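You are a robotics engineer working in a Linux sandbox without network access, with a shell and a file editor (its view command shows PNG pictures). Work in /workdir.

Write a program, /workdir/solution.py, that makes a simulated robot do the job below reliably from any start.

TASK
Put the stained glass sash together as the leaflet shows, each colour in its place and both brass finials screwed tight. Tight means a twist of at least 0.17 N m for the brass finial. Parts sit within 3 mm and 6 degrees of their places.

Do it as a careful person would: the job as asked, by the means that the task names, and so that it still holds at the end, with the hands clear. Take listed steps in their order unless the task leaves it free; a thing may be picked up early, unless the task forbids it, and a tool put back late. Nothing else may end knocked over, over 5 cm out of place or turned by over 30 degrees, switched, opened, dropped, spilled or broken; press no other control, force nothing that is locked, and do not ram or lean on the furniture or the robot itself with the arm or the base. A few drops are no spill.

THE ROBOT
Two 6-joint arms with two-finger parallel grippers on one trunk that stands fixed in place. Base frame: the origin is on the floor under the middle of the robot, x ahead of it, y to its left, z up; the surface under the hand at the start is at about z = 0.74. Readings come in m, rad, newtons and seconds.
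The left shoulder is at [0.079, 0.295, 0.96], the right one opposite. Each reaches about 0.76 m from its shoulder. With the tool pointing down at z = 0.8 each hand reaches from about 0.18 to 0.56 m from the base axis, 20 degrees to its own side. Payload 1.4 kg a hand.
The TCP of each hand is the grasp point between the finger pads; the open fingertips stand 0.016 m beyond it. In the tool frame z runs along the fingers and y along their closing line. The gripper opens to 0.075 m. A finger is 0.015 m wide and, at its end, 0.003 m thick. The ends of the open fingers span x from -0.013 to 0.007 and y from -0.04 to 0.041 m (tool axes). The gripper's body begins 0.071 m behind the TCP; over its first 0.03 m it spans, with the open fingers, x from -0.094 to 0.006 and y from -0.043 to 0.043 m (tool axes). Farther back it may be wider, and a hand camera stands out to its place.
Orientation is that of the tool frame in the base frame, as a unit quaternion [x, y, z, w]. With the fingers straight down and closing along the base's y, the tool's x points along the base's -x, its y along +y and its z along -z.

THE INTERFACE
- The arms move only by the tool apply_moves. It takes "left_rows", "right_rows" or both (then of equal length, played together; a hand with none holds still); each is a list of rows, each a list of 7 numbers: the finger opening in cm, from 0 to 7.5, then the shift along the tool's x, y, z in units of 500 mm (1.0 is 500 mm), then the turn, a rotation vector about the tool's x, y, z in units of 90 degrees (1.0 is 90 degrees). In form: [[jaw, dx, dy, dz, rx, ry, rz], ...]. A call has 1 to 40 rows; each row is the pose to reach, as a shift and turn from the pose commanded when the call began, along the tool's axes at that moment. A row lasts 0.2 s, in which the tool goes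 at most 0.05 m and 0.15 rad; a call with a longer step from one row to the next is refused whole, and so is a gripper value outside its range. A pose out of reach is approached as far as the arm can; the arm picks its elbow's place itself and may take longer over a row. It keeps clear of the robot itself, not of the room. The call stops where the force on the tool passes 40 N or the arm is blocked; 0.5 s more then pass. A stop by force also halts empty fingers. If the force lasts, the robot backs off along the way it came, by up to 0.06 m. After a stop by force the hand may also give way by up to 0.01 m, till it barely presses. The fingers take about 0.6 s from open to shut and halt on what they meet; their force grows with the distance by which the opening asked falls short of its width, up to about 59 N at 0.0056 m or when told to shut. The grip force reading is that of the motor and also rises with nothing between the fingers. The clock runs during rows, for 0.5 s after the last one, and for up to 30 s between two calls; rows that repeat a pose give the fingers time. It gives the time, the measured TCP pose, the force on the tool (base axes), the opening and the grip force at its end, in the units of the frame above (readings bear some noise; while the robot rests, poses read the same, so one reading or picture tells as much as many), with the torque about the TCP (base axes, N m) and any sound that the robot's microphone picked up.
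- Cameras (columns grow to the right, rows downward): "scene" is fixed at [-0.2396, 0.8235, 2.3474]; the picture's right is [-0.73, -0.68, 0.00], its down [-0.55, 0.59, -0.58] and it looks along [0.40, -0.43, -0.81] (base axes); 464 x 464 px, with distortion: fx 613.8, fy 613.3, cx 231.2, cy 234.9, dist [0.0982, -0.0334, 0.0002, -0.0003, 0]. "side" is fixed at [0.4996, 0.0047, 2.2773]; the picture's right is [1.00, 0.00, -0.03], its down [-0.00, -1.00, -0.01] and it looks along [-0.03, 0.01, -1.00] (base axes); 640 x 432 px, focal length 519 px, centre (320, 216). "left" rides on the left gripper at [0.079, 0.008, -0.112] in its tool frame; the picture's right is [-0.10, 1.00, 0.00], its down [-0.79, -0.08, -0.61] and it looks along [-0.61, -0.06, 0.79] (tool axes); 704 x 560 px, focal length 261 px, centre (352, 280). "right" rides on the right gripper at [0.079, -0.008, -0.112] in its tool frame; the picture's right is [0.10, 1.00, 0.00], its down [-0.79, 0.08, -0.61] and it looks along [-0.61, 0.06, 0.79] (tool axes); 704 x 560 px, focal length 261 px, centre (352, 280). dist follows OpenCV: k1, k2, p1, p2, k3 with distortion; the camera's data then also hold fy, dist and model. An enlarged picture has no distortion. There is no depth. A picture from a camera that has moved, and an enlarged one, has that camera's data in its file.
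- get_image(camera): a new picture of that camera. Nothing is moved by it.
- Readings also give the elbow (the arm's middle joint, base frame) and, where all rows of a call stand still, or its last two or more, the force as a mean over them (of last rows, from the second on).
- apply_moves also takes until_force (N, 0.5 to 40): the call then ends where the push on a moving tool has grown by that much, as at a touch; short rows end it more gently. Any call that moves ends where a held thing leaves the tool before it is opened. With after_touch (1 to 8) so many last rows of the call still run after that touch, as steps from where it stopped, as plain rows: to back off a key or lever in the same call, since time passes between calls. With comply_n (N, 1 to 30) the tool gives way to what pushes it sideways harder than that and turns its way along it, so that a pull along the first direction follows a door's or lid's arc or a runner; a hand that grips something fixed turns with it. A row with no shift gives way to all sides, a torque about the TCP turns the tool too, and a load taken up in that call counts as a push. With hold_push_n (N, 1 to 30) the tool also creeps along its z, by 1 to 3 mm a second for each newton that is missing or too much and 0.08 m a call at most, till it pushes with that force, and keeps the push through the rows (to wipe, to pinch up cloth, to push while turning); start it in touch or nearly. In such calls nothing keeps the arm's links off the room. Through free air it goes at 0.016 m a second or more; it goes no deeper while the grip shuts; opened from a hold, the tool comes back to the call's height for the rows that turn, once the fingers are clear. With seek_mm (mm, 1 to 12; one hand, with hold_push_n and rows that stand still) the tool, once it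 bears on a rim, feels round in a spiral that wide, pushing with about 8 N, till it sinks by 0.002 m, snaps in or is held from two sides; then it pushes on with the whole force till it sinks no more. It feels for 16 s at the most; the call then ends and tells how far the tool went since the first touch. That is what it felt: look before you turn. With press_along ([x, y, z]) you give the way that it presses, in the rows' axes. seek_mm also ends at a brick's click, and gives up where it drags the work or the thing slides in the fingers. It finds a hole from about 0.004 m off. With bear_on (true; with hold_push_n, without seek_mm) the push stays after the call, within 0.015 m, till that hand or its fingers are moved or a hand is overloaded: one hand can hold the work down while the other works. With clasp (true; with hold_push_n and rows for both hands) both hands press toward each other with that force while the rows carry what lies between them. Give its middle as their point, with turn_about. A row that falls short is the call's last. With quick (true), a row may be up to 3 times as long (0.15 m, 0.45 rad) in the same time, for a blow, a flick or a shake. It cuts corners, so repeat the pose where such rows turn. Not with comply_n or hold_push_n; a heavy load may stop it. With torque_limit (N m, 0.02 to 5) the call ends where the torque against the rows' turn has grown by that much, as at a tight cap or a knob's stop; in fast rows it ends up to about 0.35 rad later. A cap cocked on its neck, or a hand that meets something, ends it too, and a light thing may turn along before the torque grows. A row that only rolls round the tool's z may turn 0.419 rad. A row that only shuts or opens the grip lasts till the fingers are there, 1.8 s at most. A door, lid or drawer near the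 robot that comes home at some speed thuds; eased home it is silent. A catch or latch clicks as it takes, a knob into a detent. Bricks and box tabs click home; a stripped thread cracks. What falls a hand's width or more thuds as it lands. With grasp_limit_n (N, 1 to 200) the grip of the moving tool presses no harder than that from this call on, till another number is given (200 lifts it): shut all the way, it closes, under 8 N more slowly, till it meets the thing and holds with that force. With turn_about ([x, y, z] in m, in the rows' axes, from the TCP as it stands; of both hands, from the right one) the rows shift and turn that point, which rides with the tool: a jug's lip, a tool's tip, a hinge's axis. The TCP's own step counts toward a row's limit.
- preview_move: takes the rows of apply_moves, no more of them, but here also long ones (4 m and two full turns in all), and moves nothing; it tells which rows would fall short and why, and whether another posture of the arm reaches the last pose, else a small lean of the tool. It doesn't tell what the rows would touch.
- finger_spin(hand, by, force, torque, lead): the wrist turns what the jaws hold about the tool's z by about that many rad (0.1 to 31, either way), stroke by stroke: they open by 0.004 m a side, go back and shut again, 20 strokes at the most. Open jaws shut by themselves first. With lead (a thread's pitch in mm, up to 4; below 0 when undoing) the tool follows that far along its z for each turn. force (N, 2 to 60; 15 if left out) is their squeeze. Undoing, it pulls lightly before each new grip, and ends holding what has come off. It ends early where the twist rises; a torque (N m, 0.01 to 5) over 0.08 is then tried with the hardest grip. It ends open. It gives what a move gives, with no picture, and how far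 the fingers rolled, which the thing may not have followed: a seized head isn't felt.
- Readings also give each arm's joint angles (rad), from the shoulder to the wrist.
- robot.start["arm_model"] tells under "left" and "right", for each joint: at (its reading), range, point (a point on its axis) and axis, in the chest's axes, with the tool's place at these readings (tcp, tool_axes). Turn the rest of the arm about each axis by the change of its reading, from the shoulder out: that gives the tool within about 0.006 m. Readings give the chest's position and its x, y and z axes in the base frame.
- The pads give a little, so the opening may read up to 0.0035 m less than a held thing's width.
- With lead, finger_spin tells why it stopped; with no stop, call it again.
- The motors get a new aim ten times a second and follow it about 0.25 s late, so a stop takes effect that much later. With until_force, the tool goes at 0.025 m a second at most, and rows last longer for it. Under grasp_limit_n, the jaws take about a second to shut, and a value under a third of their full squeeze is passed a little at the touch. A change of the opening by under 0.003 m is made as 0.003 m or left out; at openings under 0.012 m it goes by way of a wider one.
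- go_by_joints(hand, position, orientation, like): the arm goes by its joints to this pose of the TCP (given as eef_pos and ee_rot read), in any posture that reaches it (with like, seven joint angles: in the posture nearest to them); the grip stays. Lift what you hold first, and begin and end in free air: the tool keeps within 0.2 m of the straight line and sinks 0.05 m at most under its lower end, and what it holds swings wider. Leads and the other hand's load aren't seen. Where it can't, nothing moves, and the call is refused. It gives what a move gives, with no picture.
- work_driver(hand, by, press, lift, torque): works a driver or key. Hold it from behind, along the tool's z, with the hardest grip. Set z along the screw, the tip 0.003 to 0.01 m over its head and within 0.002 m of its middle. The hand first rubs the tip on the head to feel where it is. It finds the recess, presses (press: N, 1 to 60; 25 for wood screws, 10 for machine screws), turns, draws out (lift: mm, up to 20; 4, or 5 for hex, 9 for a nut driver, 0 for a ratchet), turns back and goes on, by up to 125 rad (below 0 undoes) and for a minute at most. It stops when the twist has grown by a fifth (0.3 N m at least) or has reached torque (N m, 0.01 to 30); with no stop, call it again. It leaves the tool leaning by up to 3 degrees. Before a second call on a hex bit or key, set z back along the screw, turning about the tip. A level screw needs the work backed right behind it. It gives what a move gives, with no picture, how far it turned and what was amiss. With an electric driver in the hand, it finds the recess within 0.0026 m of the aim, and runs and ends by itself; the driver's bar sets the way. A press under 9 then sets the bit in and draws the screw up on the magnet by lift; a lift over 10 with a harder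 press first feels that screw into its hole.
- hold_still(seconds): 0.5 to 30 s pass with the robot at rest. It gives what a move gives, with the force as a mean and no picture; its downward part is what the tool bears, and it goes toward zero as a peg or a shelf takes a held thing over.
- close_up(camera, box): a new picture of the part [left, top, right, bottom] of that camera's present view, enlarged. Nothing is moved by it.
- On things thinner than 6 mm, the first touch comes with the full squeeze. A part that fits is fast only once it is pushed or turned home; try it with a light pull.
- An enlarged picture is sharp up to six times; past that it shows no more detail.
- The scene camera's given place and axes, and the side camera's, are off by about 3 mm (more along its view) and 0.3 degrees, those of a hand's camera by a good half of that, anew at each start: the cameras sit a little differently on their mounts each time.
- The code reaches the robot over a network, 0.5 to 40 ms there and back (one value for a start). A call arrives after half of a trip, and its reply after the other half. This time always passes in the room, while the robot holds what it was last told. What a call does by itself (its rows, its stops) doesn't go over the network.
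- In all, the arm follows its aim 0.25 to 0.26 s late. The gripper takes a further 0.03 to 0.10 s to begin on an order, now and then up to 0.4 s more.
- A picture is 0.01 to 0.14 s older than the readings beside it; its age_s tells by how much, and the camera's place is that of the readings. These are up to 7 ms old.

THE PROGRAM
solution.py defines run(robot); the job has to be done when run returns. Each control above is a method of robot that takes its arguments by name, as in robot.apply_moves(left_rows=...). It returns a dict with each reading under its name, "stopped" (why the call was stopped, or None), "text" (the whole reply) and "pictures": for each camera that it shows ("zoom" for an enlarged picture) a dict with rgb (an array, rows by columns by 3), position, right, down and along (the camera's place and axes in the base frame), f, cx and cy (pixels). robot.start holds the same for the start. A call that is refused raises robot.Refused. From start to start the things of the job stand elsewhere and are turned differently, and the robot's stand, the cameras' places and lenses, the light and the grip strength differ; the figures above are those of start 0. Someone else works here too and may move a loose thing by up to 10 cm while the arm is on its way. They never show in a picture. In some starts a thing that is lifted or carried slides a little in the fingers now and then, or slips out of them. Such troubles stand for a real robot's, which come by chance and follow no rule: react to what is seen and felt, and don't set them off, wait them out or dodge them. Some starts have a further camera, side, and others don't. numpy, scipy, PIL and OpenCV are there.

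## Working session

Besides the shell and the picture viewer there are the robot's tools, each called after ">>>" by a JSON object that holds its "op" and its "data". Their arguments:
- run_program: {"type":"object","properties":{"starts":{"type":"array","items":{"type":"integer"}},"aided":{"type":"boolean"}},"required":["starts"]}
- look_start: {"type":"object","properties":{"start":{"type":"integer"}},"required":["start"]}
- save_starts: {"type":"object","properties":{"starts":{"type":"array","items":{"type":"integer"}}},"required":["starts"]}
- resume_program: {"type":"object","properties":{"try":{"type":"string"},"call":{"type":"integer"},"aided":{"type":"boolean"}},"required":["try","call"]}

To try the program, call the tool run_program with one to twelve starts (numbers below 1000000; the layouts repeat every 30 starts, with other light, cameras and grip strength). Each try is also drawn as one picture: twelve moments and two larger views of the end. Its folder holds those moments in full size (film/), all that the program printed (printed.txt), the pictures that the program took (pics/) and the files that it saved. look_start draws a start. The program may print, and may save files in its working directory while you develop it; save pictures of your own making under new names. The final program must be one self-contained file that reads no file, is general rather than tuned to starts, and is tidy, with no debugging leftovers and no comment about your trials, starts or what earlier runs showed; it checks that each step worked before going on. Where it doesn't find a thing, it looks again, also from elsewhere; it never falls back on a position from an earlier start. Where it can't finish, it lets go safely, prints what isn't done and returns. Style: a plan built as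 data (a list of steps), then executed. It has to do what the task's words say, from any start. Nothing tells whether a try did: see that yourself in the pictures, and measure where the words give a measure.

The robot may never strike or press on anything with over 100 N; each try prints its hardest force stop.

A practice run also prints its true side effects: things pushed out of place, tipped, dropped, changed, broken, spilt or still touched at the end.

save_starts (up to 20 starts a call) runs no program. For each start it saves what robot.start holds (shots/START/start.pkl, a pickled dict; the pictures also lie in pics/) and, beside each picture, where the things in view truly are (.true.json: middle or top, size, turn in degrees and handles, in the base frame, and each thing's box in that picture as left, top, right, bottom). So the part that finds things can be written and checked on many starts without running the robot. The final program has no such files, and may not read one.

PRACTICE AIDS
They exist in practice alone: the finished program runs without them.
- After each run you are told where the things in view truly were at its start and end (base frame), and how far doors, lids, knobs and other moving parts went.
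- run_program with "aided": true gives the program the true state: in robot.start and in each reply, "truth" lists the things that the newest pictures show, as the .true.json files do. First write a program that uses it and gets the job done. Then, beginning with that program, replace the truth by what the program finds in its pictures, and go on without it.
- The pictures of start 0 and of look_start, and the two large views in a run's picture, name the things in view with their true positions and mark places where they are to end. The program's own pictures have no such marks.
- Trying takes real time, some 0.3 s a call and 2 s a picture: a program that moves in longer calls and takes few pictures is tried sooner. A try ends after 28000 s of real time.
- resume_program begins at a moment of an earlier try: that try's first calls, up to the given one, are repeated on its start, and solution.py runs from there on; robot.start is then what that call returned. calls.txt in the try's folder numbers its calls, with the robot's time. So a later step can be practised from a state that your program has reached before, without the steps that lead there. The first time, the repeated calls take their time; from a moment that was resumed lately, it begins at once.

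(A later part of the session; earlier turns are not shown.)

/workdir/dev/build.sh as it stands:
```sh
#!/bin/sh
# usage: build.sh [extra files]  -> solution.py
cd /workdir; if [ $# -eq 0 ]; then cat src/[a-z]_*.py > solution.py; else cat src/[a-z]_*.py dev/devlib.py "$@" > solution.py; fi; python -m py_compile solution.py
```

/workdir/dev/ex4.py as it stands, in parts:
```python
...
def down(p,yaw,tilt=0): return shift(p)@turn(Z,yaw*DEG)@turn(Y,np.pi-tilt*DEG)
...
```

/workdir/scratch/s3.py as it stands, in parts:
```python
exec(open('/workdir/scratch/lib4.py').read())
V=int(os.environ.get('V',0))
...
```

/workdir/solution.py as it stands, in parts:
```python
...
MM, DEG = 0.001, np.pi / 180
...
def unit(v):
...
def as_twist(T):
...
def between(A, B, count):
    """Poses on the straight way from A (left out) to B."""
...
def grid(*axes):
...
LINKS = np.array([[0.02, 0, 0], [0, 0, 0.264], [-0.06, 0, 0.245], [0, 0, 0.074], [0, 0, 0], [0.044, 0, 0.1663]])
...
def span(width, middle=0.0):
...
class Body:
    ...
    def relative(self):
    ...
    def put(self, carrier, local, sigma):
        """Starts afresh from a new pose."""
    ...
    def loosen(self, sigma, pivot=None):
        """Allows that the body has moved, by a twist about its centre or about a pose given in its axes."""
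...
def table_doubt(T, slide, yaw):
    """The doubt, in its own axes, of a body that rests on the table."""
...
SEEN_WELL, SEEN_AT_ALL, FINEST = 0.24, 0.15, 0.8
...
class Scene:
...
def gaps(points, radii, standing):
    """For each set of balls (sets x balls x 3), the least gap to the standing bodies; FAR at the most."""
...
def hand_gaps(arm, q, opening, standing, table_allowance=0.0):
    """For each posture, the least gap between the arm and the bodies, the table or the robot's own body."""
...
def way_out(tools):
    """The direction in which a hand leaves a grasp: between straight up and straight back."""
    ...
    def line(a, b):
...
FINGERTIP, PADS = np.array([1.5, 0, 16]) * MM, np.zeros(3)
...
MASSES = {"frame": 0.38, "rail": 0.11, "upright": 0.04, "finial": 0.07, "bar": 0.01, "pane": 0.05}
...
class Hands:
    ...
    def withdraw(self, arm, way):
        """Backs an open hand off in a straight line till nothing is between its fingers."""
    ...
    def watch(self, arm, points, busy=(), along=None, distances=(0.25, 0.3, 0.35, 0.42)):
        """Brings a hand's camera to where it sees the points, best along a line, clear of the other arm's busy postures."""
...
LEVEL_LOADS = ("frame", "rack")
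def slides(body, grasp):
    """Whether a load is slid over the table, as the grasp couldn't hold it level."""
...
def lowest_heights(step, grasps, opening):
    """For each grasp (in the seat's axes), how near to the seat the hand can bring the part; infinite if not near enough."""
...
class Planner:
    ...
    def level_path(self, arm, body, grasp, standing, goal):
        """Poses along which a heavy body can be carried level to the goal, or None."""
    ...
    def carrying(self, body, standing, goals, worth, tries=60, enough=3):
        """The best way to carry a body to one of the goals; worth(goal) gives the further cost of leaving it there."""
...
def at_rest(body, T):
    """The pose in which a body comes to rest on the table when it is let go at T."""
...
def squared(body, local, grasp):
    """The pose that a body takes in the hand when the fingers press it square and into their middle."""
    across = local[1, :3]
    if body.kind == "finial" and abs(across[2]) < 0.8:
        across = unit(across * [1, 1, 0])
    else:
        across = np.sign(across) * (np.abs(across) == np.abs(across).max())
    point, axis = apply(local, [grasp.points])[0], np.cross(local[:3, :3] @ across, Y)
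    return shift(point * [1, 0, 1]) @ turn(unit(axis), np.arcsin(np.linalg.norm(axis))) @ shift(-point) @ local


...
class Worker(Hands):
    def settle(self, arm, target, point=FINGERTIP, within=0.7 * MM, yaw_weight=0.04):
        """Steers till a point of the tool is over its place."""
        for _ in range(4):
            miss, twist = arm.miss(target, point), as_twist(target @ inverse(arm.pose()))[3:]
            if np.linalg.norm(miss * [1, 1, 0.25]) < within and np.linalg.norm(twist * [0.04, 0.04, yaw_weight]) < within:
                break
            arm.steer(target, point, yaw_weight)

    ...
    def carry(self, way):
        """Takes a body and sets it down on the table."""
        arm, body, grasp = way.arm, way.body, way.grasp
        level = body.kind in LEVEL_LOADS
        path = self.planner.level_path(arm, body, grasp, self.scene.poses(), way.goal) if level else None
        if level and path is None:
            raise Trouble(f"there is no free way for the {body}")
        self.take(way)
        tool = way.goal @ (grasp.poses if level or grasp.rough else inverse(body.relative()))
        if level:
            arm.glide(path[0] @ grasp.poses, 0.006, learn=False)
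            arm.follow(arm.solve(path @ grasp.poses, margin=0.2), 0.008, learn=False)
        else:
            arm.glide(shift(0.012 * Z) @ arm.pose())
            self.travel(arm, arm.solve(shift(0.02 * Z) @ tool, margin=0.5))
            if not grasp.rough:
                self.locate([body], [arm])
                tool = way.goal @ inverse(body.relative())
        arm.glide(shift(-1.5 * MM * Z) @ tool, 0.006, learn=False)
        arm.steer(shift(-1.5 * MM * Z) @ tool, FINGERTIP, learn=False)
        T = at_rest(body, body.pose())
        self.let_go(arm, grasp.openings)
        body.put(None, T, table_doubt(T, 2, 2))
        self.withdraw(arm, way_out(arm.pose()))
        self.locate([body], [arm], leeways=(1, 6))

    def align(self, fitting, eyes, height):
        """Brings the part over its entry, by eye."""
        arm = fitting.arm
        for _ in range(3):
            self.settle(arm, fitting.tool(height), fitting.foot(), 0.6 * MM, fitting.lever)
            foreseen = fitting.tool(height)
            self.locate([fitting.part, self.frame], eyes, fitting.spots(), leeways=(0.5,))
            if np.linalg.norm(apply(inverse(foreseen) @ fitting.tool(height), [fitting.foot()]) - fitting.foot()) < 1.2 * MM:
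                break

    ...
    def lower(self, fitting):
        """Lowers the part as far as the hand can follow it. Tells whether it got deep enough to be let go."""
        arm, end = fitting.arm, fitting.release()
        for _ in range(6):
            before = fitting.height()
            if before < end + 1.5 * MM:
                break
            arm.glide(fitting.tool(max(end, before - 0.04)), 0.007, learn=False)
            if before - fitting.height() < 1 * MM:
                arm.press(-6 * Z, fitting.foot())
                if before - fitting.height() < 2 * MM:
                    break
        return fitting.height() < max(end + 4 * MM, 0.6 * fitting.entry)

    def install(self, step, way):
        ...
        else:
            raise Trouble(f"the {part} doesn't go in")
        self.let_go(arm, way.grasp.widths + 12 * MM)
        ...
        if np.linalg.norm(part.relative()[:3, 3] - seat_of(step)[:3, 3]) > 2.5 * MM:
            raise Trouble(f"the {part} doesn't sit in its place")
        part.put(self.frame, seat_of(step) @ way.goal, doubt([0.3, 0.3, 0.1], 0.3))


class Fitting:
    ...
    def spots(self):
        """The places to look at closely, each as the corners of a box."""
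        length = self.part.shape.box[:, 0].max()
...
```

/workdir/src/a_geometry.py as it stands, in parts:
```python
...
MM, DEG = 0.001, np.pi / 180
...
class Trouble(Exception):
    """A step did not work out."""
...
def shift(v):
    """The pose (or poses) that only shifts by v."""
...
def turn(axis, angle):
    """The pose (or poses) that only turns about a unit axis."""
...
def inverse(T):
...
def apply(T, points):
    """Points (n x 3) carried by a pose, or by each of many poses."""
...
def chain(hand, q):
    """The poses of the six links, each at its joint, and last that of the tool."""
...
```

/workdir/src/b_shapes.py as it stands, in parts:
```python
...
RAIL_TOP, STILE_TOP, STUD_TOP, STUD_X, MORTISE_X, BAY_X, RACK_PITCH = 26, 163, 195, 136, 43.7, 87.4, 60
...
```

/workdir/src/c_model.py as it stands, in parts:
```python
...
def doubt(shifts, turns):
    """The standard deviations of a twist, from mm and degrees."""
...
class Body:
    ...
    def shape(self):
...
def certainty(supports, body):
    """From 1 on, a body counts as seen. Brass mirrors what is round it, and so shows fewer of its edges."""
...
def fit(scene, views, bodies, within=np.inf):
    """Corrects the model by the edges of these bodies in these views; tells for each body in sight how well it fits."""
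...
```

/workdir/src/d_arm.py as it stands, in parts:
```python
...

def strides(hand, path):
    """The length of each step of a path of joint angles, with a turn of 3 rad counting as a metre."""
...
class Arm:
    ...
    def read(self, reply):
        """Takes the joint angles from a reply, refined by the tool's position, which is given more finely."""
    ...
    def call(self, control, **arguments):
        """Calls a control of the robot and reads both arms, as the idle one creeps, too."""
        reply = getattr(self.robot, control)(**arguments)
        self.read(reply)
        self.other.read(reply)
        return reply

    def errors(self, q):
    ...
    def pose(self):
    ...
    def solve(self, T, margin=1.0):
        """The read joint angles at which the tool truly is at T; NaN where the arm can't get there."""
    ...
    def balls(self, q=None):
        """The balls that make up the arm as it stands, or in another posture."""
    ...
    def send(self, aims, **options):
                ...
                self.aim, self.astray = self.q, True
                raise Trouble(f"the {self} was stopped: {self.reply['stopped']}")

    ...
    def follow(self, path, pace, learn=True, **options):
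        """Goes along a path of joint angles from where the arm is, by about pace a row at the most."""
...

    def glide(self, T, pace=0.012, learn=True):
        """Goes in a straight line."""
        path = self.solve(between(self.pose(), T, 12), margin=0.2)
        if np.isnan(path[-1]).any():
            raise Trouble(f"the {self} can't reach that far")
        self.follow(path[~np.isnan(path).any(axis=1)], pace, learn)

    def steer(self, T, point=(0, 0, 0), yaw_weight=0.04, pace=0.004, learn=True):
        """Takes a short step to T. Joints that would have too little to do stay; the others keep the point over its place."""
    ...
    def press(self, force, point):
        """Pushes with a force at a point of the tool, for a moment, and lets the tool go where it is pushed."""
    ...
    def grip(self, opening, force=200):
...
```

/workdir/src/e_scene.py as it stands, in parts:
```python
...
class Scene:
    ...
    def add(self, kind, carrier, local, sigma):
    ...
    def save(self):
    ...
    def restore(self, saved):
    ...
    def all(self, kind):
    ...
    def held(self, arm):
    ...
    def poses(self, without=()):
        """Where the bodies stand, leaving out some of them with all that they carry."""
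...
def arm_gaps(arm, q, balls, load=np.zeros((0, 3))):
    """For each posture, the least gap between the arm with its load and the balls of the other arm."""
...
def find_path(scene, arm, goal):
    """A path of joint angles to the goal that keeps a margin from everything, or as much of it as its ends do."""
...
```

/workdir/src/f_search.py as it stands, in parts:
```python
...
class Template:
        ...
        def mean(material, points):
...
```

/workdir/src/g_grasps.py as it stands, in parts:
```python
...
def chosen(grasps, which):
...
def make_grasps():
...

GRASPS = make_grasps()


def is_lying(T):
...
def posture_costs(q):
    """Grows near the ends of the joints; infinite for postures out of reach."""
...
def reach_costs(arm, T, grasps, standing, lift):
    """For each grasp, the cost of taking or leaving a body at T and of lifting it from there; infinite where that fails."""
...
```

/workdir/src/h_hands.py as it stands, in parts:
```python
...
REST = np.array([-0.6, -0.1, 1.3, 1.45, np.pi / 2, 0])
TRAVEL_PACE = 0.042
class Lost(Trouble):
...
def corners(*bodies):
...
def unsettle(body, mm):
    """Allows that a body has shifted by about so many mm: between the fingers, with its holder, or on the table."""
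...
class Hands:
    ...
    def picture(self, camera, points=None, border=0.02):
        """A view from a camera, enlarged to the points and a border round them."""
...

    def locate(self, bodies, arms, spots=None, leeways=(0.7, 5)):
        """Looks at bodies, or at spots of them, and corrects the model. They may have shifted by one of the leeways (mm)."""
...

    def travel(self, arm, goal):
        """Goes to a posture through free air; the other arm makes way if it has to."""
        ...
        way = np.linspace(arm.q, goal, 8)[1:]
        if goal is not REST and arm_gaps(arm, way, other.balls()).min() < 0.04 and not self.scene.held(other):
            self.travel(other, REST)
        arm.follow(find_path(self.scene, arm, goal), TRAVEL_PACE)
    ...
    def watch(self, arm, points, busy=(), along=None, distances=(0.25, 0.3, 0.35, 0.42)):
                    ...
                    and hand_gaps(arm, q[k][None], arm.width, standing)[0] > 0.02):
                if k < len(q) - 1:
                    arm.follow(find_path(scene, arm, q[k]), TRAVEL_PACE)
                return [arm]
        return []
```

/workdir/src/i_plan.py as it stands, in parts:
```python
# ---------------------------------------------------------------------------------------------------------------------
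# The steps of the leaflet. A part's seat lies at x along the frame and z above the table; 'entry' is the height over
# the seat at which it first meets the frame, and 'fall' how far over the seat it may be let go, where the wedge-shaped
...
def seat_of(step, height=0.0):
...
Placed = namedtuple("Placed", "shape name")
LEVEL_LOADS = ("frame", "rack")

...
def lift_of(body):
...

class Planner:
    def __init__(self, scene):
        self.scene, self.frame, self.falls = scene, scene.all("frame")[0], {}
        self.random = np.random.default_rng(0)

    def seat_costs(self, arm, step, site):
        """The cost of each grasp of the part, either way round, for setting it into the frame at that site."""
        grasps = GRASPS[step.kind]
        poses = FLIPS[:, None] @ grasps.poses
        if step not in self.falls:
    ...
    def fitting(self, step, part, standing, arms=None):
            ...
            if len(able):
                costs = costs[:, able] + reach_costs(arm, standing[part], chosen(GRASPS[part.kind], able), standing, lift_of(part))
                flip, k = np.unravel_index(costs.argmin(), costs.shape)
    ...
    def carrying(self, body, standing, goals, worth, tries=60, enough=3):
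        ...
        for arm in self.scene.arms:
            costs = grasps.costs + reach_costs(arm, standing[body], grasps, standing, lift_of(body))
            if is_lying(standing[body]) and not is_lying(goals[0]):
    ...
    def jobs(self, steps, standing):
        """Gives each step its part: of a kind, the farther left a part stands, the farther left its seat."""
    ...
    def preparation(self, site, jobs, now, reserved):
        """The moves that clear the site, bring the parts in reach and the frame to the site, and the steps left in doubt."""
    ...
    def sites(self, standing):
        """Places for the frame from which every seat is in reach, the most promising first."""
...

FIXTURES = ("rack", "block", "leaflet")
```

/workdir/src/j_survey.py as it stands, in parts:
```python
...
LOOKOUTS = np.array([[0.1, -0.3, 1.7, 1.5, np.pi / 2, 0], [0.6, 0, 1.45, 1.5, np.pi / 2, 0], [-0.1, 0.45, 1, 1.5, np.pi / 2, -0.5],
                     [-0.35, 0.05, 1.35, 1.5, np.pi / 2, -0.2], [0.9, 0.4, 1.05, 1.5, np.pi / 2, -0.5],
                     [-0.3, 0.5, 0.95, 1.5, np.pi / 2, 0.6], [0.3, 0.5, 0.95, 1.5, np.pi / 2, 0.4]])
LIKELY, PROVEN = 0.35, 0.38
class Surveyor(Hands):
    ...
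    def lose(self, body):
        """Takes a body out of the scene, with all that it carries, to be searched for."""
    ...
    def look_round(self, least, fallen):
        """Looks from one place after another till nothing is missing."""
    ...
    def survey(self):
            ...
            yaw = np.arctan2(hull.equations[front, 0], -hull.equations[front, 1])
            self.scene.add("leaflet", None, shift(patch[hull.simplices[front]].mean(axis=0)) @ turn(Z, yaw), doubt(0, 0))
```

View /tmp/v.png

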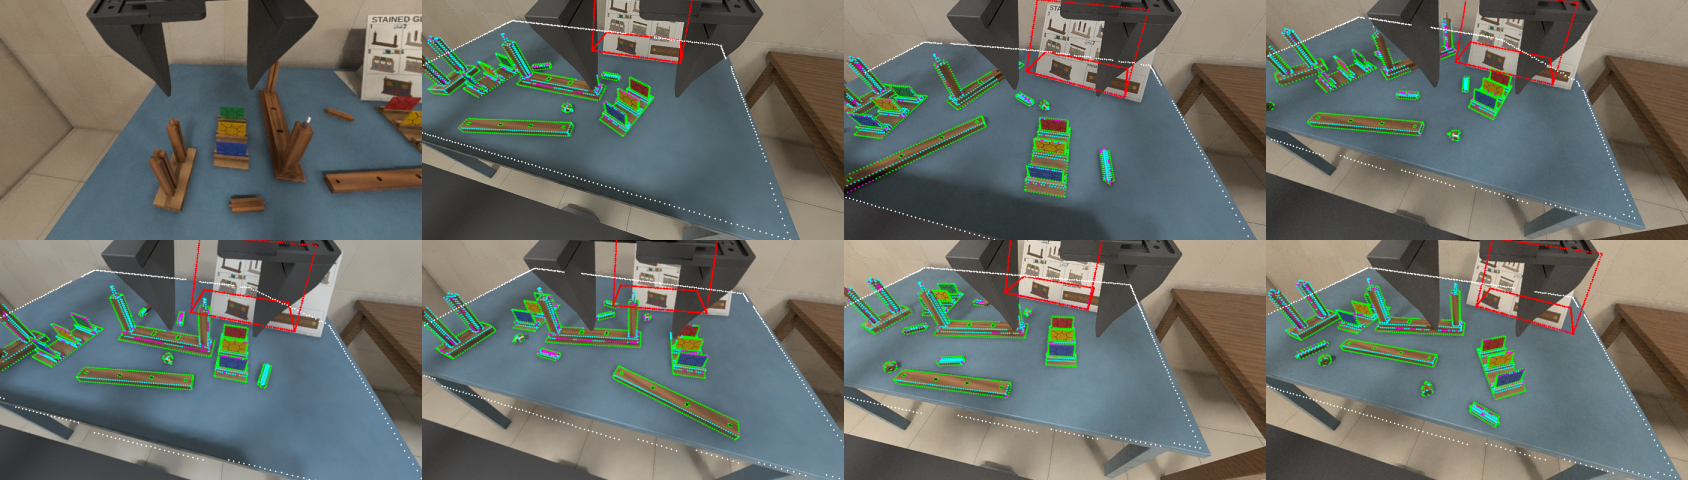

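```bash
cd /workdir && grep -h "width" runs/01[1-8]*/log.txt | awk '{print $5,$7}' | sort -n | uniq -c | tr '\n' ';'; cat > /tmp/e1.py <<'EOF'
import sys; sys.path.insert(0,'/workdir/scratch'); from sub import sub
# survey
sub('src/j_survey.py','''                     [-0.35, 0.05, 1.35, 1.5, np.pi / 2, -0.2], [0.9, 0.4, 1.05, 1.5, np.pi / 2, -0.5],
                     [-0.3, 0.5, 0.95, 1.5, np.pi / 2, 0.6], [0.3, 0.5, 0.95, 1.5, np.pi / 2, 0.4]])''',
'''                     [-0.75, 0.3, 1.1, 1.5, np.pi / 2, -0.9], [0.9, 0.4, 1.05, 1.5, np.pi / 2, -0.5],
                     [-0.3, 0.5, 0.95, 1.5, np.pi / 2, 0.6], [0.3, 0.5, 0.95, 1.5, np.pi / 2, 0.4],
                     [-0.35, 0.05, 1.35, 1.5, np.pi / 2, -0.2]])''')
sub('src/j_survey.py','''            self.scene.add("leaflet", None, shift(patch[hull.simplices[front]].mean(axis=0)) @ turn(Z, yaw), doubt(0, 0))
''','''            T = shift(patch[hull.simplices[front, 0]]) @ turn(Z, yaw)
            x, y, _ = apply(inverse(T), patch).T
            self.scene.add("leaflet", None, T @ shift((x[y < 0.04].min() + x[y < 0.04].max()) / 2 * X), doubt(0, 0))
''')
# arm
sub('src/d_arm.py','''        reply = getattr(self.robot, control)(**arguments)
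''','''        try:
            reply = getattr(self.robot, control)(**arguments)
        except self.robot.Refused as refusal:
            raise Trouble(f"a move of the {self} was refused: {refusal}") from refusal
''')
sub('src/d_arm.py','''                raise Trouble(f"the {self} was stopped: {self.reply['stopped']}")''','''                raise Stopped(f"the {self} was stopped: {self.reply['stopped']}")''')
sub('src/d_arm.py','''def strides(''','''class Stopped(Trouble):
    """A move ended before its time."""


def strides(''')
# hands
s=open('/workdir/src/h_hands.py').read()
a=s.index('    def locate('); b=s.index('    def travel')
s=s[:a]+'''    def locate(self, bodies, arms, spots=None, leeway=0.7, needed=1.0):
        """Looks at bodies, or at spots of them, and corrects the model. They are expected to have shifted by a leeway (mm)."""
        scene = self.scene
        views = [self.picture(arm.camera, spot) for arm in arms for spot in spots or [corners(*bodies)]]
        before, tried = scene.save(), []
        for mm in (leeway, 4, 11):
            for body in bodies:
                unsettle(body, mm)
            supports = fit(scene, views, scene.bodies)
            shares = [certainty(supports, body) for body in bodies]
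            tried.append((np.mean(shares) - 0.1 * len(tried) - 9 * (min(shares) < needed), shares, scene.save()))
            scene.restore(before)
            if min(shares) > 2:
                break
        _, shares, after = max(tried, key=lambda result: result[0])
        if min(shares) < needed:
            raise Lost(bodies[np.argmin(shares)])
        scene.restore(after)

'''+s[b:]
s=s.replace('''                if k < len(q) - 1:
                    arm.follow(find_path(scene, arm, q[k]), TRAVEL_PACE)
''','''                if k < len(q) - 1:
                    self.travel(arm, q[k], alone=True)
''').replace("def travel(self, arm, goal):","def travel(self, arm, goal, alone=False):").replace('''        if goal is not REST and arm_gaps(arm, way, other.balls()).min() < 0.04 and not self.scene.held(other):
            self.travel(other, REST)''','''        if not alone and arm_gaps(arm, way, other.balls()).min() < 0.04 and not self.scene.held(other):
            self.travel(other, REST, alone=True)''')
open('/workdir/src/h_hands.py','w').write(s)
# plan
s=open('/workdir/src/i_plan.py').read()
a=s.index('# The steps of the leaflet'); b=s.index('FLIPS =')
s=s[:a]+'''# The steps of the leaflet. A part's seat lies at x along the frame and z above the table. The other numbers are heights
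# over the seat: at 'entry' the part first meets the frame, at 'inside' it can't catch on anything any more, and from
# 'fall' on it may be let go, where the wedge-shaped fingers can't follow it down between the uprights. All in mm.

Step = namedtuple("Step", "kind x z entry inside fall")
STEPS = [
    *[Step("upright", x, 9, 17, 9, 0) for x in (-MORTISE_X, MORTISE_X)],
    *[Step(colour + " pane", x, 26, 137, 129, 48) for colour, x in (("blue", BAY_X), ("red", 0), ("blue", -BAY_X))],
    *[Step("cross bar", x, 86.7, 76.3, 68, 30) for x in (-BAY_X, 0, BAY_X)],
    *[Step(colour + " pane", x, 97.4, 65.6, 58, 0) for colour, x in (("yellow", BAY_X), ("green", 0), ("yellow", -BAY_X))],
    Step("head rail", 0, STILE_TOP, 32, 3.5, 0),
    *[Step("finial", x, STILE_TOP + 20, 12, 8.5, 0) for x in (-STUD_X, STUD_X)],
]
'''+s[b:]
s=s.replace('''class Planner:
    def __init__(self, scene):
        self.scene, self.frame, self.falls = scene, scene.all("frame")[0], {}
        self.random = np.random.default_rng(0)

    def seat_costs(self, arm, step, site):
        """The cost of each grasp of the part, either way round, for setting it into the frame at that site."""
        grasps = GRASPS[step.kind]
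''','''def stroke_angles(arm, seat):
    """The longest clockwise run of angles, 200 degrees at the most, at which a hand can hold a finial on its stud."""
    angles = np.arange(360, -360, -5) * DEG
    q = arm.solve(seat @ shift([[0 * Z], [0.036 * Z]]) @ turn(Z, angles) @ FINIAL_GRASP)
    able = np.flatnonzero(np.isfinite(posture_costs(q)).all(axis=0))
    run = max(np.split(able, np.flatnonzero(np.diff(able) > 1) + 1), key=len)
    spare = max(0, len(run) - 41) // 2
    return angles[run[spare:len(run) - spare]]


class Planner:
    def __init__(self, scene, frame):
        self.scene, self.frame, self.falls = scene, frame, {}
        self.random, self.variety = np.random.default_rng(0), 0.0

    def taking_costs(self, arm, body, grasps, standing):
        """The cost of each grasp for taking a body; varied after a failure, so that another way gets its turn."""
        return reach_costs(arm, standing[body], grasps, standing, lift_of(body)) + self.random.uniform(0, self.variety, len(grasps.costs))

    def seat_costs(self, arm, step, site):
        """The cost of each grasp of the part, either way round, for setting it into the frame at that site."""
        grasps = GRASPS[step.kind]
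        if step.kind == "finial":
            count = len(stroke_angles(arm, site @ seat_of(step)))
            return np.full((2, len(grasps.costs)), 41 / count - 1 if count > 15 else np.inf)
''')
s=s.replace('''costs[:, able] + reach_costs(arm, standing[part], chosen(GRASPS[part.kind], able), standing, lift_of(part))''','''costs[:, able] + self.taking_costs(arm, part, chosen(GRASPS[part.kind], able), standing)''')
s=s.replace('''grasps.costs + reach_costs(arm, standing[body], grasps, standing, lift_of(body))''','''grasps.costs + self.taking_costs(arm, body, grasps, standing)''')
s=s.replace('''


FIXTURES = ("rack", "block", "leaflet")''','''

    def best_preparation(self, site):
        """A site for the frame, best the one given, and the moves that make everything ready there."""
        now, plans = self.scene.poses(), []
        for site in itertools.islice(itertools.chain([] if site is None else [site], self.sites(now)), 8):
            moves, doubtful = self.preparation(site, self.jobs(STEPS, now), now, {})
            plans.append((doubtful, site, moves))
            if not doubtful:
                break
        if not plans:
            raise Trouble("there is no room for the frame")
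        return min(plans, key=lambda plan: plan[0])[1:]''').replace('''LEVEL_LOADS = ("frame", "rack")''','''LEVEL_LOADS, FIXTURES = ("frame", "rack"), ("rack", "block", "leaflet")''')
open('/workdir/src/i_plan.py','w').write(s)
sub('src/g_grasps.py','''GRASPS = make_grasps()
''','''GRASPS = make_grasps()
FINIAL_GRASP = GRASPS["finial"].poses[0]
''')
EOF
python /tmp/e1.py
```

```text
      3 '','at',way.body.centre().round(3)*100); log(';      1 {'stopped': arm;     10 3.0 60;      1 3.0 61;      1 19.0 59;      4 19.0 60;      4 23.2 60;      2 23.5 60;      1 24.0 60;      3 29.5 60;      1 39.8 60;
```

```bash
cd /workdir && cat > src/k_work.py <<'EOF'


# ---------------------------------------------------------------------------------------------------------------------
# Handling: taking a part, setting it down, setting it into a seat, and screwing a finial down.

PECKS = np.array([[0, 0], [0, 0], [0.7, 0], [-0.7, 0], [0, 0.6], [0, -0.6], [1.4, 0], [-1.4, 0]]) * MM
EMPTY, STROKE_OPENING = 1.2 * MM, 36 * MM
RUNNING_GRIP, RUNNING_TWIST, FINAL_GRIP, FINAL_TWIST = 25, 0.22, 45, 0.27


def squared(body, local, grasp):
    """The pose that a body takes in the hand when the fingers press it square and into their middle."""
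    across = local[1, :3]
    if body.kind == "finial" and abs(across[2]) < 0.8:
        across = unit(across * [1, 1, 0])
    else:
        across = np.sign(across) * (np.abs(across) == np.abs(across).max())
    point, axis = apply(local, [grasp.points])[0], np.cross(local[:3, :3] @ across, Y)
    return shift(point * [1, 0, 1]) @ turn(unit(axis), np.arcsin(np.linalg.norm(axis))) @ shift(-point) @ local


def backed_off(tool, length):
    return shift(length * way_out(tool)) @ tool


class Fitting:
    """A part on its way into its seat in a holder; the twist tells which way round it goes in."""

    def __init__(self, step, arm, part, holder, twist):
        self.step, self.arm, self.part, self.holder, self.twist = step, arm, part, holder, twist
        self.entry, self.inside, self.lever = step.entry * MM, step.inside * MM, max(0.03, part.shape.box[:, 0].max())

    def seat(self, height=0.0):
        return self.holder.pose() @ seat_of(self.step, height) @ self.twist

    def tool(self, height, aside=(0, 0)):
        return self.seat(height) @ shift([*aside, 0]) @ inverse(self.part.relative())

    def foot(self):
        return self.part.relative()[:3, 3]

    def height(self):
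        return (inverse(self.seat()) @ self.part.pose())[2, 3]

    def release(self):
        """The height down to which the hand can follow the part."""
        grasp, fall = self.twist @ inverse(self.part.relative()), self.step.fall * MM
        return fall and min(lowest_heights(self.step, grasp[None], self.arm.width + 3 * MM)[0], fall)

    def spots(self):
        """The places to look at closely, each as the corners of a box."""
        length = self.part.shape.box[:, 0].max()
        boxes = [span(0.02, x * MM) for x in (-STUD_X, STUD_X)] if self.step.kind == "head rail" else [(-length, length)]
        return [apply(self.seat(self.entry), grid(xs, span(0.02), (-0.005, 0.02))) for xs in boxes]


class Worker(Surveyor):
    def __init__(self, robot):
        super().__init__(robot)
        self.frame = self.missing[0][0]
        self.planner, self.origins, self.whereabouts = Planner(self.scene, self.frame), {}, {}

    def settle(self, arm, target, point=FINGERTIP, within=0.7 * MM, yaw_weight=0.04):
        """Steers till a point of the tool is over its place."""
        for _ in range(4):
            miss, twist = arm.miss(target, point), as_twist(target @ inverse(arm.pose()))[3:]
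            if np.linalg.norm(miss * [1, 1, 0.25]) < within and np.linalg.norm(twist * [0.04, 0.04, yaw_weight]) < within:
                break
            arm.steer(target, point, yaw_weight)

    def take(self, way):
        """Closes a hand on a body, looking at it on the way."""
        arm, body, grasp = way.arm, way.body, way.grasp
        if min(hand_gaps(arm, arm.q[None], opening, self.scene.poses())[0] for opening in (0, grasp.openings)) < 8 * MM:
            self.travel(arm, REST)
        arm.jaw = arm.width = grasp.openings
        self.travel(arm, arm.solve(backed_off(body.pose() @ grasp.poses, 0.045), margin=0.7))
        for length in (0.016, 0):
            expected = apply(inverse(arm.pose()), corners(body))
            self.locate([body], [arm], [apply(body.pose(), grasp.points + grid(*[span(min(0.12, 2 * body.shape.radius))] * 3))])
            if np.abs(apply(inverse(arm.pose()), corners(body)) - expected).max() > 8 * MM + length / 2:
                raise Trouble(f"the {body} stands a little elsewhere")
            arm.glide(backed_off(body.pose() @ grasp.poses, length))
        self.settle(arm, body.pose() @ grasp.poses, within=1.2 * MM)
        self.origins.setdefault(body, (body.carrier, body.relative()))
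        arm.grip(0, 12 if body.kind == "rack" else 200)
        if not -3 * MM < arm.width - grasp.widths < 3 * MM + 8 * MM * grasp.rough or arm.width < EMPTY:
            arm.grip(grasp.openings)
            raise Lost(body)
        self.whereabouts[body] = [(body.carrier, body.relative())]
        local = inverse(arm.pose()) @ body.pose()
        body.put(arm, local if slides(body, grasp) else squared(body, local, grasp), doubt(0.3, 0.3))
        unsettle(body, 4 if grasp.rough else 1.5)
        if not slides(body, grasp):
            arm.burden = [(5, LINKS[5] + apply(body.relative(), [body.shape.centre])[0], MASSES[body.kind.split()[-1]])]

    def let_go(self, arm, opening):
        arm.burden = []
        arm.follow([arm.q], 0.01, learn=False)
        arm.grip(opening)

    def set_down(self, arm, tool, opening):
        """Lowers what a hand holds onto the table, lets go, and looks where it has come to rest."""
        body, tool = self.scene.held(arm), shift(-1.5 * MM * Z) @ tool
        arm.glide(tool, 0.006, learn=False)
        arm.steer(tool, FINGERTIP, learn=False)
        T = at_rest(body.kind, body.pose())
        self.let_go(arm, opening)
        body.put(None, T, table_doubt(T, 2, 2))
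        self.whereabouts.pop(body)
        self.withdraw(arm, way_out(arm.pose()))
        self.locate([body], [arm], leeway=1)

    def carry(self, way):
        """Takes a body and sets it down on the table."""
        arm, body, grasp = way.arm, way.body, way.grasp
        level = body.kind in LEVEL_LOADS
        path = self.planner.level_path(arm, body, grasp, self.scene.poses(), way.goal) if level else None
        if level and path is None:
            raise Trouble(f"there is no free way for the {body}")
        self.take(way)
        tool = way.goal @ (grasp.poses if level or grasp.rough else inverse(body.relative()))
        if level:
            arm.glide(path[0] @ grasp.poses, 0.006, learn=False)
            arm.trace(path @ grasp.poses, 0.008, learn=False)
        else:
            arm.glide(shift(0.012 * Z) @ arm.pose())
            self.travel(arm, arm.solve(shift(0.02 * Z) @ tool, margin=0.5))
            if not grasp.rough:
                self.locate([body], [arm])
                tool = way.goal @ inverse(body.relative())
        self.set_down(arm, tool, grasp.openings)

    def align(self, fitting, eyes, height):
        """Brings the part over its entry, by eye."""
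        arm = fitting.arm
        for _ in range(3):
            self.settle(arm, fitting.tool(height), fitting.foot(), 0.6 * MM, fitting.lever)
            foreseen = fitting.tool(height)
            self.locate([fitting.part, fitting.holder], eyes, fitting.spots(), leeway=0.5)
            if np.linalg.norm(apply(inverse(foreseen) @ fitting.tool(height), [fitting.foot()]) - fitting.foot()) < 1.2 * MM:
                break

    def enter(self, fitting, start, aside, pushes):
        """Lowers the part in short steps till it is inside; where it sticks, pushes and wiggles it. Tells whether it got in."""
        arm, foot, stalls = fitting.arm, fitting.foot(), 0
        self.settle(arm, fitting.tool(start, aside), foot, 0.4 * MM, fitting.lever)
        while fitting.height() > fitting.inside:
            before = fitting.height()
            caught = before < fitting.entry - 2 * MM
            if stalls < 2:
                arm.steer(fitting.tool(before - (3.5 + 2 * stalls) * MM, aside), foot, fitting.lever, learn=False)
            elif stalls < 4 and pushes or stalls < 6 and caught:
                arm.press(-min(3 * stalls - 2, 7) * Z + caught * (-1) ** stalls * min(stalls, 4) * fitting.seat()[:3, 0], foot)
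            else:
                return False
            stalls = 0 if before - fitting.height() > (1 if stalls < 2 else 2.5) * MM else stalls + 1
        return True

    def lower(self, fitting):
        """Lowers the part as far as the hand can follow it. Tells whether it got deep enough to be let go."""
        arm, end = fitting.arm, fitting.release()
        for _ in range(6):
            before = fitting.height()
            if before < end + 1.5 * MM:
                break
            arm.glide(fitting.tool(max(end, before - 0.04)), 0.007, learn=False)
            if before - fitting.height() < 1 * MM:
                arm.press(-6 * Z, fitting.foot())
                if before - fitting.height() < 2 * MM:
                    break
        return fitting.height() < max(end + 4 * MM, 0.7 * fitting.entry)

    def insert(self, fitting):
        """Brings a held part to its seat, watched by the other hand's camera, and lets it go in there. Gives the watching hands."""
        arm, part, holder = fitting.arm, fitting.part, fitting.holder
        self.travel(arm, arm.solve(fitting.tool(fitting.entry + 0.022), margin=0.5))
        busy = arm.solve(np.array([fitting.tool(fitting.entry), fitting.tool(fitting.release())]), margin=0)
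        eyes = [arm] + self.watch(arm.other, np.vstack(fitting.spots()), busy, arm.pose()[:3, 0 if part.kind == "finial" else 1])
        self.locate([part, holder], eyes, [corners(part, holder)])
        self.align(fitting, eyes, fitting.entry + (15 if fitting.step.fall or fitting.entry > 0.06 else 7) * MM)
        self.whereabouts[part].insert(0, (holder, seat_of(fitting.step) @ fitting.twist))
        start = fitting.entry + 3 * MM
        for attempt, aside in enumerate(PECKS):
            if self.enter(fitting, start, aside, attempt > 1) and self.lower(fitting):
                break
            start = min(fitting.entry, fitting.height() + 2 * MM) + 3 * MM
            arm.glide(fitting.tool(start + 2 * MM), 0.005, learn=False)
            self.locate([part, holder], eyes, fitting.spots(), leeway=1)
        else:
            raise Trouble(f"the {part} doesn't go in")
        self.let_go(arm, arm.width + 13 * MM)
        part.put(*self.whereabouts.pop(part)[0], doubt([0.5, 0.5, 3], 0.7))
        self.withdraw(arm, Z)
        return eyes

    def twist(self, arm, tools, grip, pace, torque):
        """Grips a finial, turns it through these poses and lets go. Tells whether the torque was reached on the way."""
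        self.settle(arm, tools[0], within=1 * MM)
        arm.grip(0, grip)
        if abs(arm.width - 24 * MM) > 3 * MM:
            raise Trouble("the fingers didn't close on the finial")
        try:
            arm.trace(shift(-1 * MM * Z) @ tools[1:], pace, learn=False, torque_limit=torque)
        except Stopped:
            pass
        reason = arm.reply["stopped"] or ""
        arm.grip(STROKE_OPENING)
        return "torque grew" in reason

    def screw(self, step, finial):
        """Runs a finial down its stud in strokes; once it stops on the head rail, tightens it with a slow, firm one."""
        arm, angles = max(((arm, stroke_angles(arm, self.frame.pose() @ seat_of(step))) for arm in self.arms), key=lambda pair: len(pair[1]))
        if len(angles) < 10:
            raise Trouble("no hand reaches the finial")
        fitting = Fitting(step, arm, finial, self.frame, np.eye(4))
        turns = turn(Z, angles) @ FINIAL_GRASP
        arm.jaw = arm.width = STROKE_OPENING
        self.travel(arm, arm.solve(fitting.seat(0.04) @ turns[0], margin=0.5))
        eyes = [arm] + self.watch(arm.other, fitting.spots()[0], arm.solve(fitting.seat() @ turns[::6], margin=0), arm.pose()[:3, 0])
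        self.locate([finial, self.frame], eyes, fitting.spots(), leeway=1.5)
        arm.glide(fitting.seat(fitting.height()) @ turns[0])
        resists = False
        for _ in range(1000 // len(angles)):
            tools = fitting.seat(fitting.height()) @ turns
            if resists and fitting.height() < 0.7 * MM:
                if self.twist(arm, tools[:6], FINAL_GRIP, 0.004, FINAL_TWIST):
                    return self.withdraw(arm, Z)
                resists = False
            else:
                resists = self.twist(arm, tools, RUNNING_GRIP, 0.04, RUNNING_TWIST) or fitting.height() < -0.1 * MM
            reached = np.argmax(np.trace(inverse(arm.pose()) @ tools, axis1=1, axis2=2))
            arm.trace(tools[reached::-1], 0.09, quick=True)
            finial.loosen(doubt([0, 0, 1], 0))
            self.locate([finial, self.frame], eyes, fitting.spots(), leeway=1)
        raise Trouble("the finial doesn't get tight")
EOF
cat > src/l_main.py <<'EOF'


# ---------------------------------------------------------------------------------------------------------------------
# The job: its tasks, what is done when one of them fails, and the plan.

Task = namedtuple("Task", "words action arguments")
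ATTEMPTS = 8


class Builder(Worker):
    def __init__(self, robot):
        super().__init__(robot)
        self.site, self.seated = None, {}

    def prepare(self):
        """Brings the frame to where the hands reach all its seats, and the parts to where they can be taken."""
        self.site, moves = self.planner.best_preparation(self.site)
        for move in moves:
            self.carry(move)

    def fetch(self, step):
        """The way to take a step's part and set it in; where there is none, a part is moved first."""
        for _ in range(5):
            standing = self.scene.poses()
            first = self.planner.jobs([s for s in STEPS if s not in self.seated], standing)[0][1]
            parts = sorted((part for part in self.scene.all(step.kind) if part.carrier is not self.frame), key=lambda part: part is not first)
            way = next(filter(None, (self.planner.fitting(step, part, standing) for part in parts)), None)
            if way:
                return way
            errand = next(filter(None, (self.planner.errand(step, part, standing, standing, {}) for part in parts)), None)
            if not errand:
                self.planner.check_site(step, standing)
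                break
            self.carry(errand)
        raise Trouble(f"no hand can bring a {step.kind} to its seat")

    def offset(self, step):
        """How far a step's part is from its seat, and by how much it leans."""
        T = inverse(seat_of(step)) @ self.seated[step].relative()
        return T[:3, 3], np.arccos(min(1, T[2, 2]))

    def install(self, step):
        """Sets a part into the frame and sees that it sits there."""
        if step in self.seated and self.seated[step].carrier is self.frame:
            eyes = self.watch_any(self.seated[step])
        else:
            self.seated.pop(step, None)
            way = self.fetch(step)
            arm, part, lift, twist = way.arm, way.body, lift_of(way.body), way.goal
            self.take(way)
            arm.glide(shift(lift * Z) @ arm.pose(), 0.008, learn=False)
            if part.kind == "finial":
                part.put(arm, part.relative() @ way.grasp.poses @ inverse(FINIAL_GRASP), doubt(1, 1))
                twist = turn(Z, np.median(stroke_angles(arm, self.frame.pose() @ seat_of(step))))
            self.seated[step] = part
            eyes = self.insert(Fitting(step, arm, part, self.frame, twist))
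        part = self.seated[step]
        self.locate([part], eyes, leeway=1.5)
        way, lean = self.offset(step)
        if np.linalg.norm(way * [1, 1, 0]) > 2.5 * MM or way[2] > (step.inside if part.kind == "finial" else 2.5) * MM or lean > 5 * DEG:
            raise Trouble(f"the {part} doesn't sit in its place")

    def tighten(self, step):
        self.screw(step, self.seated[step])

    def tidy(self):
        """Puts the racks back where they stood, and clears the hands."""
        for rack in [body for body in self.origins if body.kind == "rack"]:
            home = self.origins[rack][1]
            away = as_twist(inverse(home) @ rack.pose())
            if np.linalg.norm(away[:3]) > 0.035 or abs(away[5]) > 22 * DEG:
                x, y, yaw = grid(*[np.arange(-0.024, 0.025, 0.008)] * 2, (0, -0.2, 0.2)).T
                goals = (home @ shift(np.column_stack([x, y, 0 * x])) @ turn(Z, yaw))[np.argsort(np.hypot(x, y) + 0.03 * np.abs(yaw))[:90]]
                way = self.planner.carrying(rack, self.scene.poses(), goals, lambda goal: 0, enough=1)
                if not way:
                    raise Trouble("no hand can put the rack back")
                self.carry(way)
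        for arm in self.arms:
            self.travel(arm, REST)

    def watch_any(self, body):
        """Brings the cameras of the free hands to where they see a body."""
        return [eye for arm in self.arms if not self.scene.held(arm) for eye in self.watch(arm, corners(body))]

    def put_away(self, arm, body):
        """Gets rid of what a hand holds: back into its holder, or onto the table."""
        holder, local = self.whereabouts[body][-1]
        if body.kind in LEVEL_LOADS:
            return self.set_down(arm, at_rest(body.kind, body.pose()) @ inverse(body.relative()), arm.width + 16 * MM)
        self.extract(arm, body)
        if holder:
            self.insert(Fitting(Step(body.kind, 0, 0, 15, 7, 0), arm, body, holder, local))
        else:
            self.travel(arm, arm.solve(shift(0.02 * Z) @ local @ inverse(body.relative()), margin=0.3))
            self.set_down(arm, local @ inverse(body.relative()), arm.width + 16 * MM)

    def extract(self, arm, body):
        """Lifts a held part straight up till it is free."""
        lifts = shift(np.arange(0.005, 0.17, 0.005)[:, None] * Z)
        free = gaps(apply(lifts @ body.pose(), body.shape.skin), 0, self.scene.poses([body])) > 8 * MM
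        arm.trace((lifts @ arm.pose())[:free.argmax() + 1], 0.008, learn=False)

    def refind(self, body, places):
        """Looks for a body in the places where it may be, and failing that all over the table."""
        for carrier, local in places:
            body.put(carrier, local, doubt(1, 1) if carrier else table_doubt(local, 1, 1))
            eyes = self.watch_any(body)
            try:
                if eyes:
                    return self.locate([body], eyes, leeway=1.5, needed=PROVEN / (SEEN_AT_ALL if body.kind == "finial" else SEEN_WELL))
            except Lost:
                pass
        self.lose(body)

    def recover(self, trouble):
        """Empties and frees the hands, and finds again what has been moved or dropped."""
        lost = {}
        if isinstance(trouble, Lost) and not isinstance(trouble.body.carrier, Arm):
            lost = {body: [(body.carrier, body.relative())] for body in (trouble.body.carrier, trouble.body) if body}
        for arm in self.arms:
            body = self.scene.held(arm)
            if body:
                arm.grip(0, 12 if body.kind == "rack" else 200)
                if arm.width > EMPTY:
                    self.put_away(arm, body)
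                    continue
                arm.burden, lost[body] = [], self.whereabouts.pop(body)
                body.put(*lost[body][-1], doubt(1, 1))
            if hand_gaps(arm, arm.q[None], 0, self.scene.poses())[0] < 0.012:
                arm.grip(max(arm.jaw, arm.width + 10 * MM * (arm.jaw == 0)))
                self.withdraw(arm, way_out(arm.pose()))
        for body, places in lost.items():
            if body in self.scene.bodies:
                self.refind(body, places)
        self.look_round(0, True)

    def achieve(self, task):
        """Tries a task, and again after each failure has been dealt with. Tells whether it got done."""
        trouble = None
        for attempt in range(ATTEMPTS):
            try:
                if trouble:
                    self.recover(trouble)
                self.planner.variety = 0.4 * attempt
                task.action(self, *task.arguments)
                return True
            except (Trouble, ValueError, IndexError) as failure:
                trouble = failure
                print(f"Couldn't {task.words} yet: {trouble}.")
        return False

    def give_up(self):
        """Lets go of what is still held and clears the hands, as far as that can be done safely."""
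        self.missing = []
        self.achieve(Task("empty the hands", Builder.recover, [None]))
        self.achieve(PLAN[-1])


PLAN = [
    Task("find the parts", Builder.survey, []),
    Task("bring the frame and the parts in reach", Builder.prepare, []),
    *[Task(f"set in the {step.kind} at {step.x} mm", Builder.install, [step]) for step in STEPS if step.kind != "finial"],
    *[Task(f"{words} the finial at {step.x} mm", action, [step]) for step in STEPS if step.kind == "finial"
      for words, action in (("put on", Builder.install), ("tighten", Builder.tighten))],
    Task("put the racks back and clear the hands", Builder.tidy, []),
]


def run(robot):
    builder = Builder(robot)
    for number, task in enumerate(PLAN):
        if not builder.achieve(task):
            builder.give_up()
            print("Not done:", "; ".join(task.words for task in PLAN[number:]))
            return
    print("The sash is put together and both finials are tight.")
EOF
cat > /tmp/e1.py <<'EOF'
import sys; sys.path.insert(0,'/workdir/scratch'); from sub import sub
sub('src/d_arm.py','''    def glide(self, T, pace=0.012, learn=True):
        """Goes in a straight line."""
        path = self.solve(between(self.pose(), T, 12), margin=0.2)
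        if np.isnan(path[-1]).any():
            raise Trouble(f"the {self} can't reach that far")
        self.follow(path[~np.isnan(path).any(axis=1)], pace, learn)
''','''    def trace(self, tools, pace, learn=True, **options):
        """Goes through poses of the tool."""
        path = self.solve(tools, margin=0.2)
        if np.isnan(path[-1]).any():
            raise Trouble(f"the {self} can't reach that far")
        self.follow(path[~np.isnan(path).any(axis=1)], pace, learn, **options)

    def glide(self, T, pace=0.012, learn=True):
        """Goes in a straight line."""
        self.trace(between(self.pose(), T, 12), pace, learn)
''')
sub('src/l_main.py','''                self.planner.check_site(step, standing)
''','')
EOF
python /tmp/e1.py; sh dev/build.sh; python -c "import solution"; wc solution.py
```

```text
  2072  13202 110958 solution.py
```

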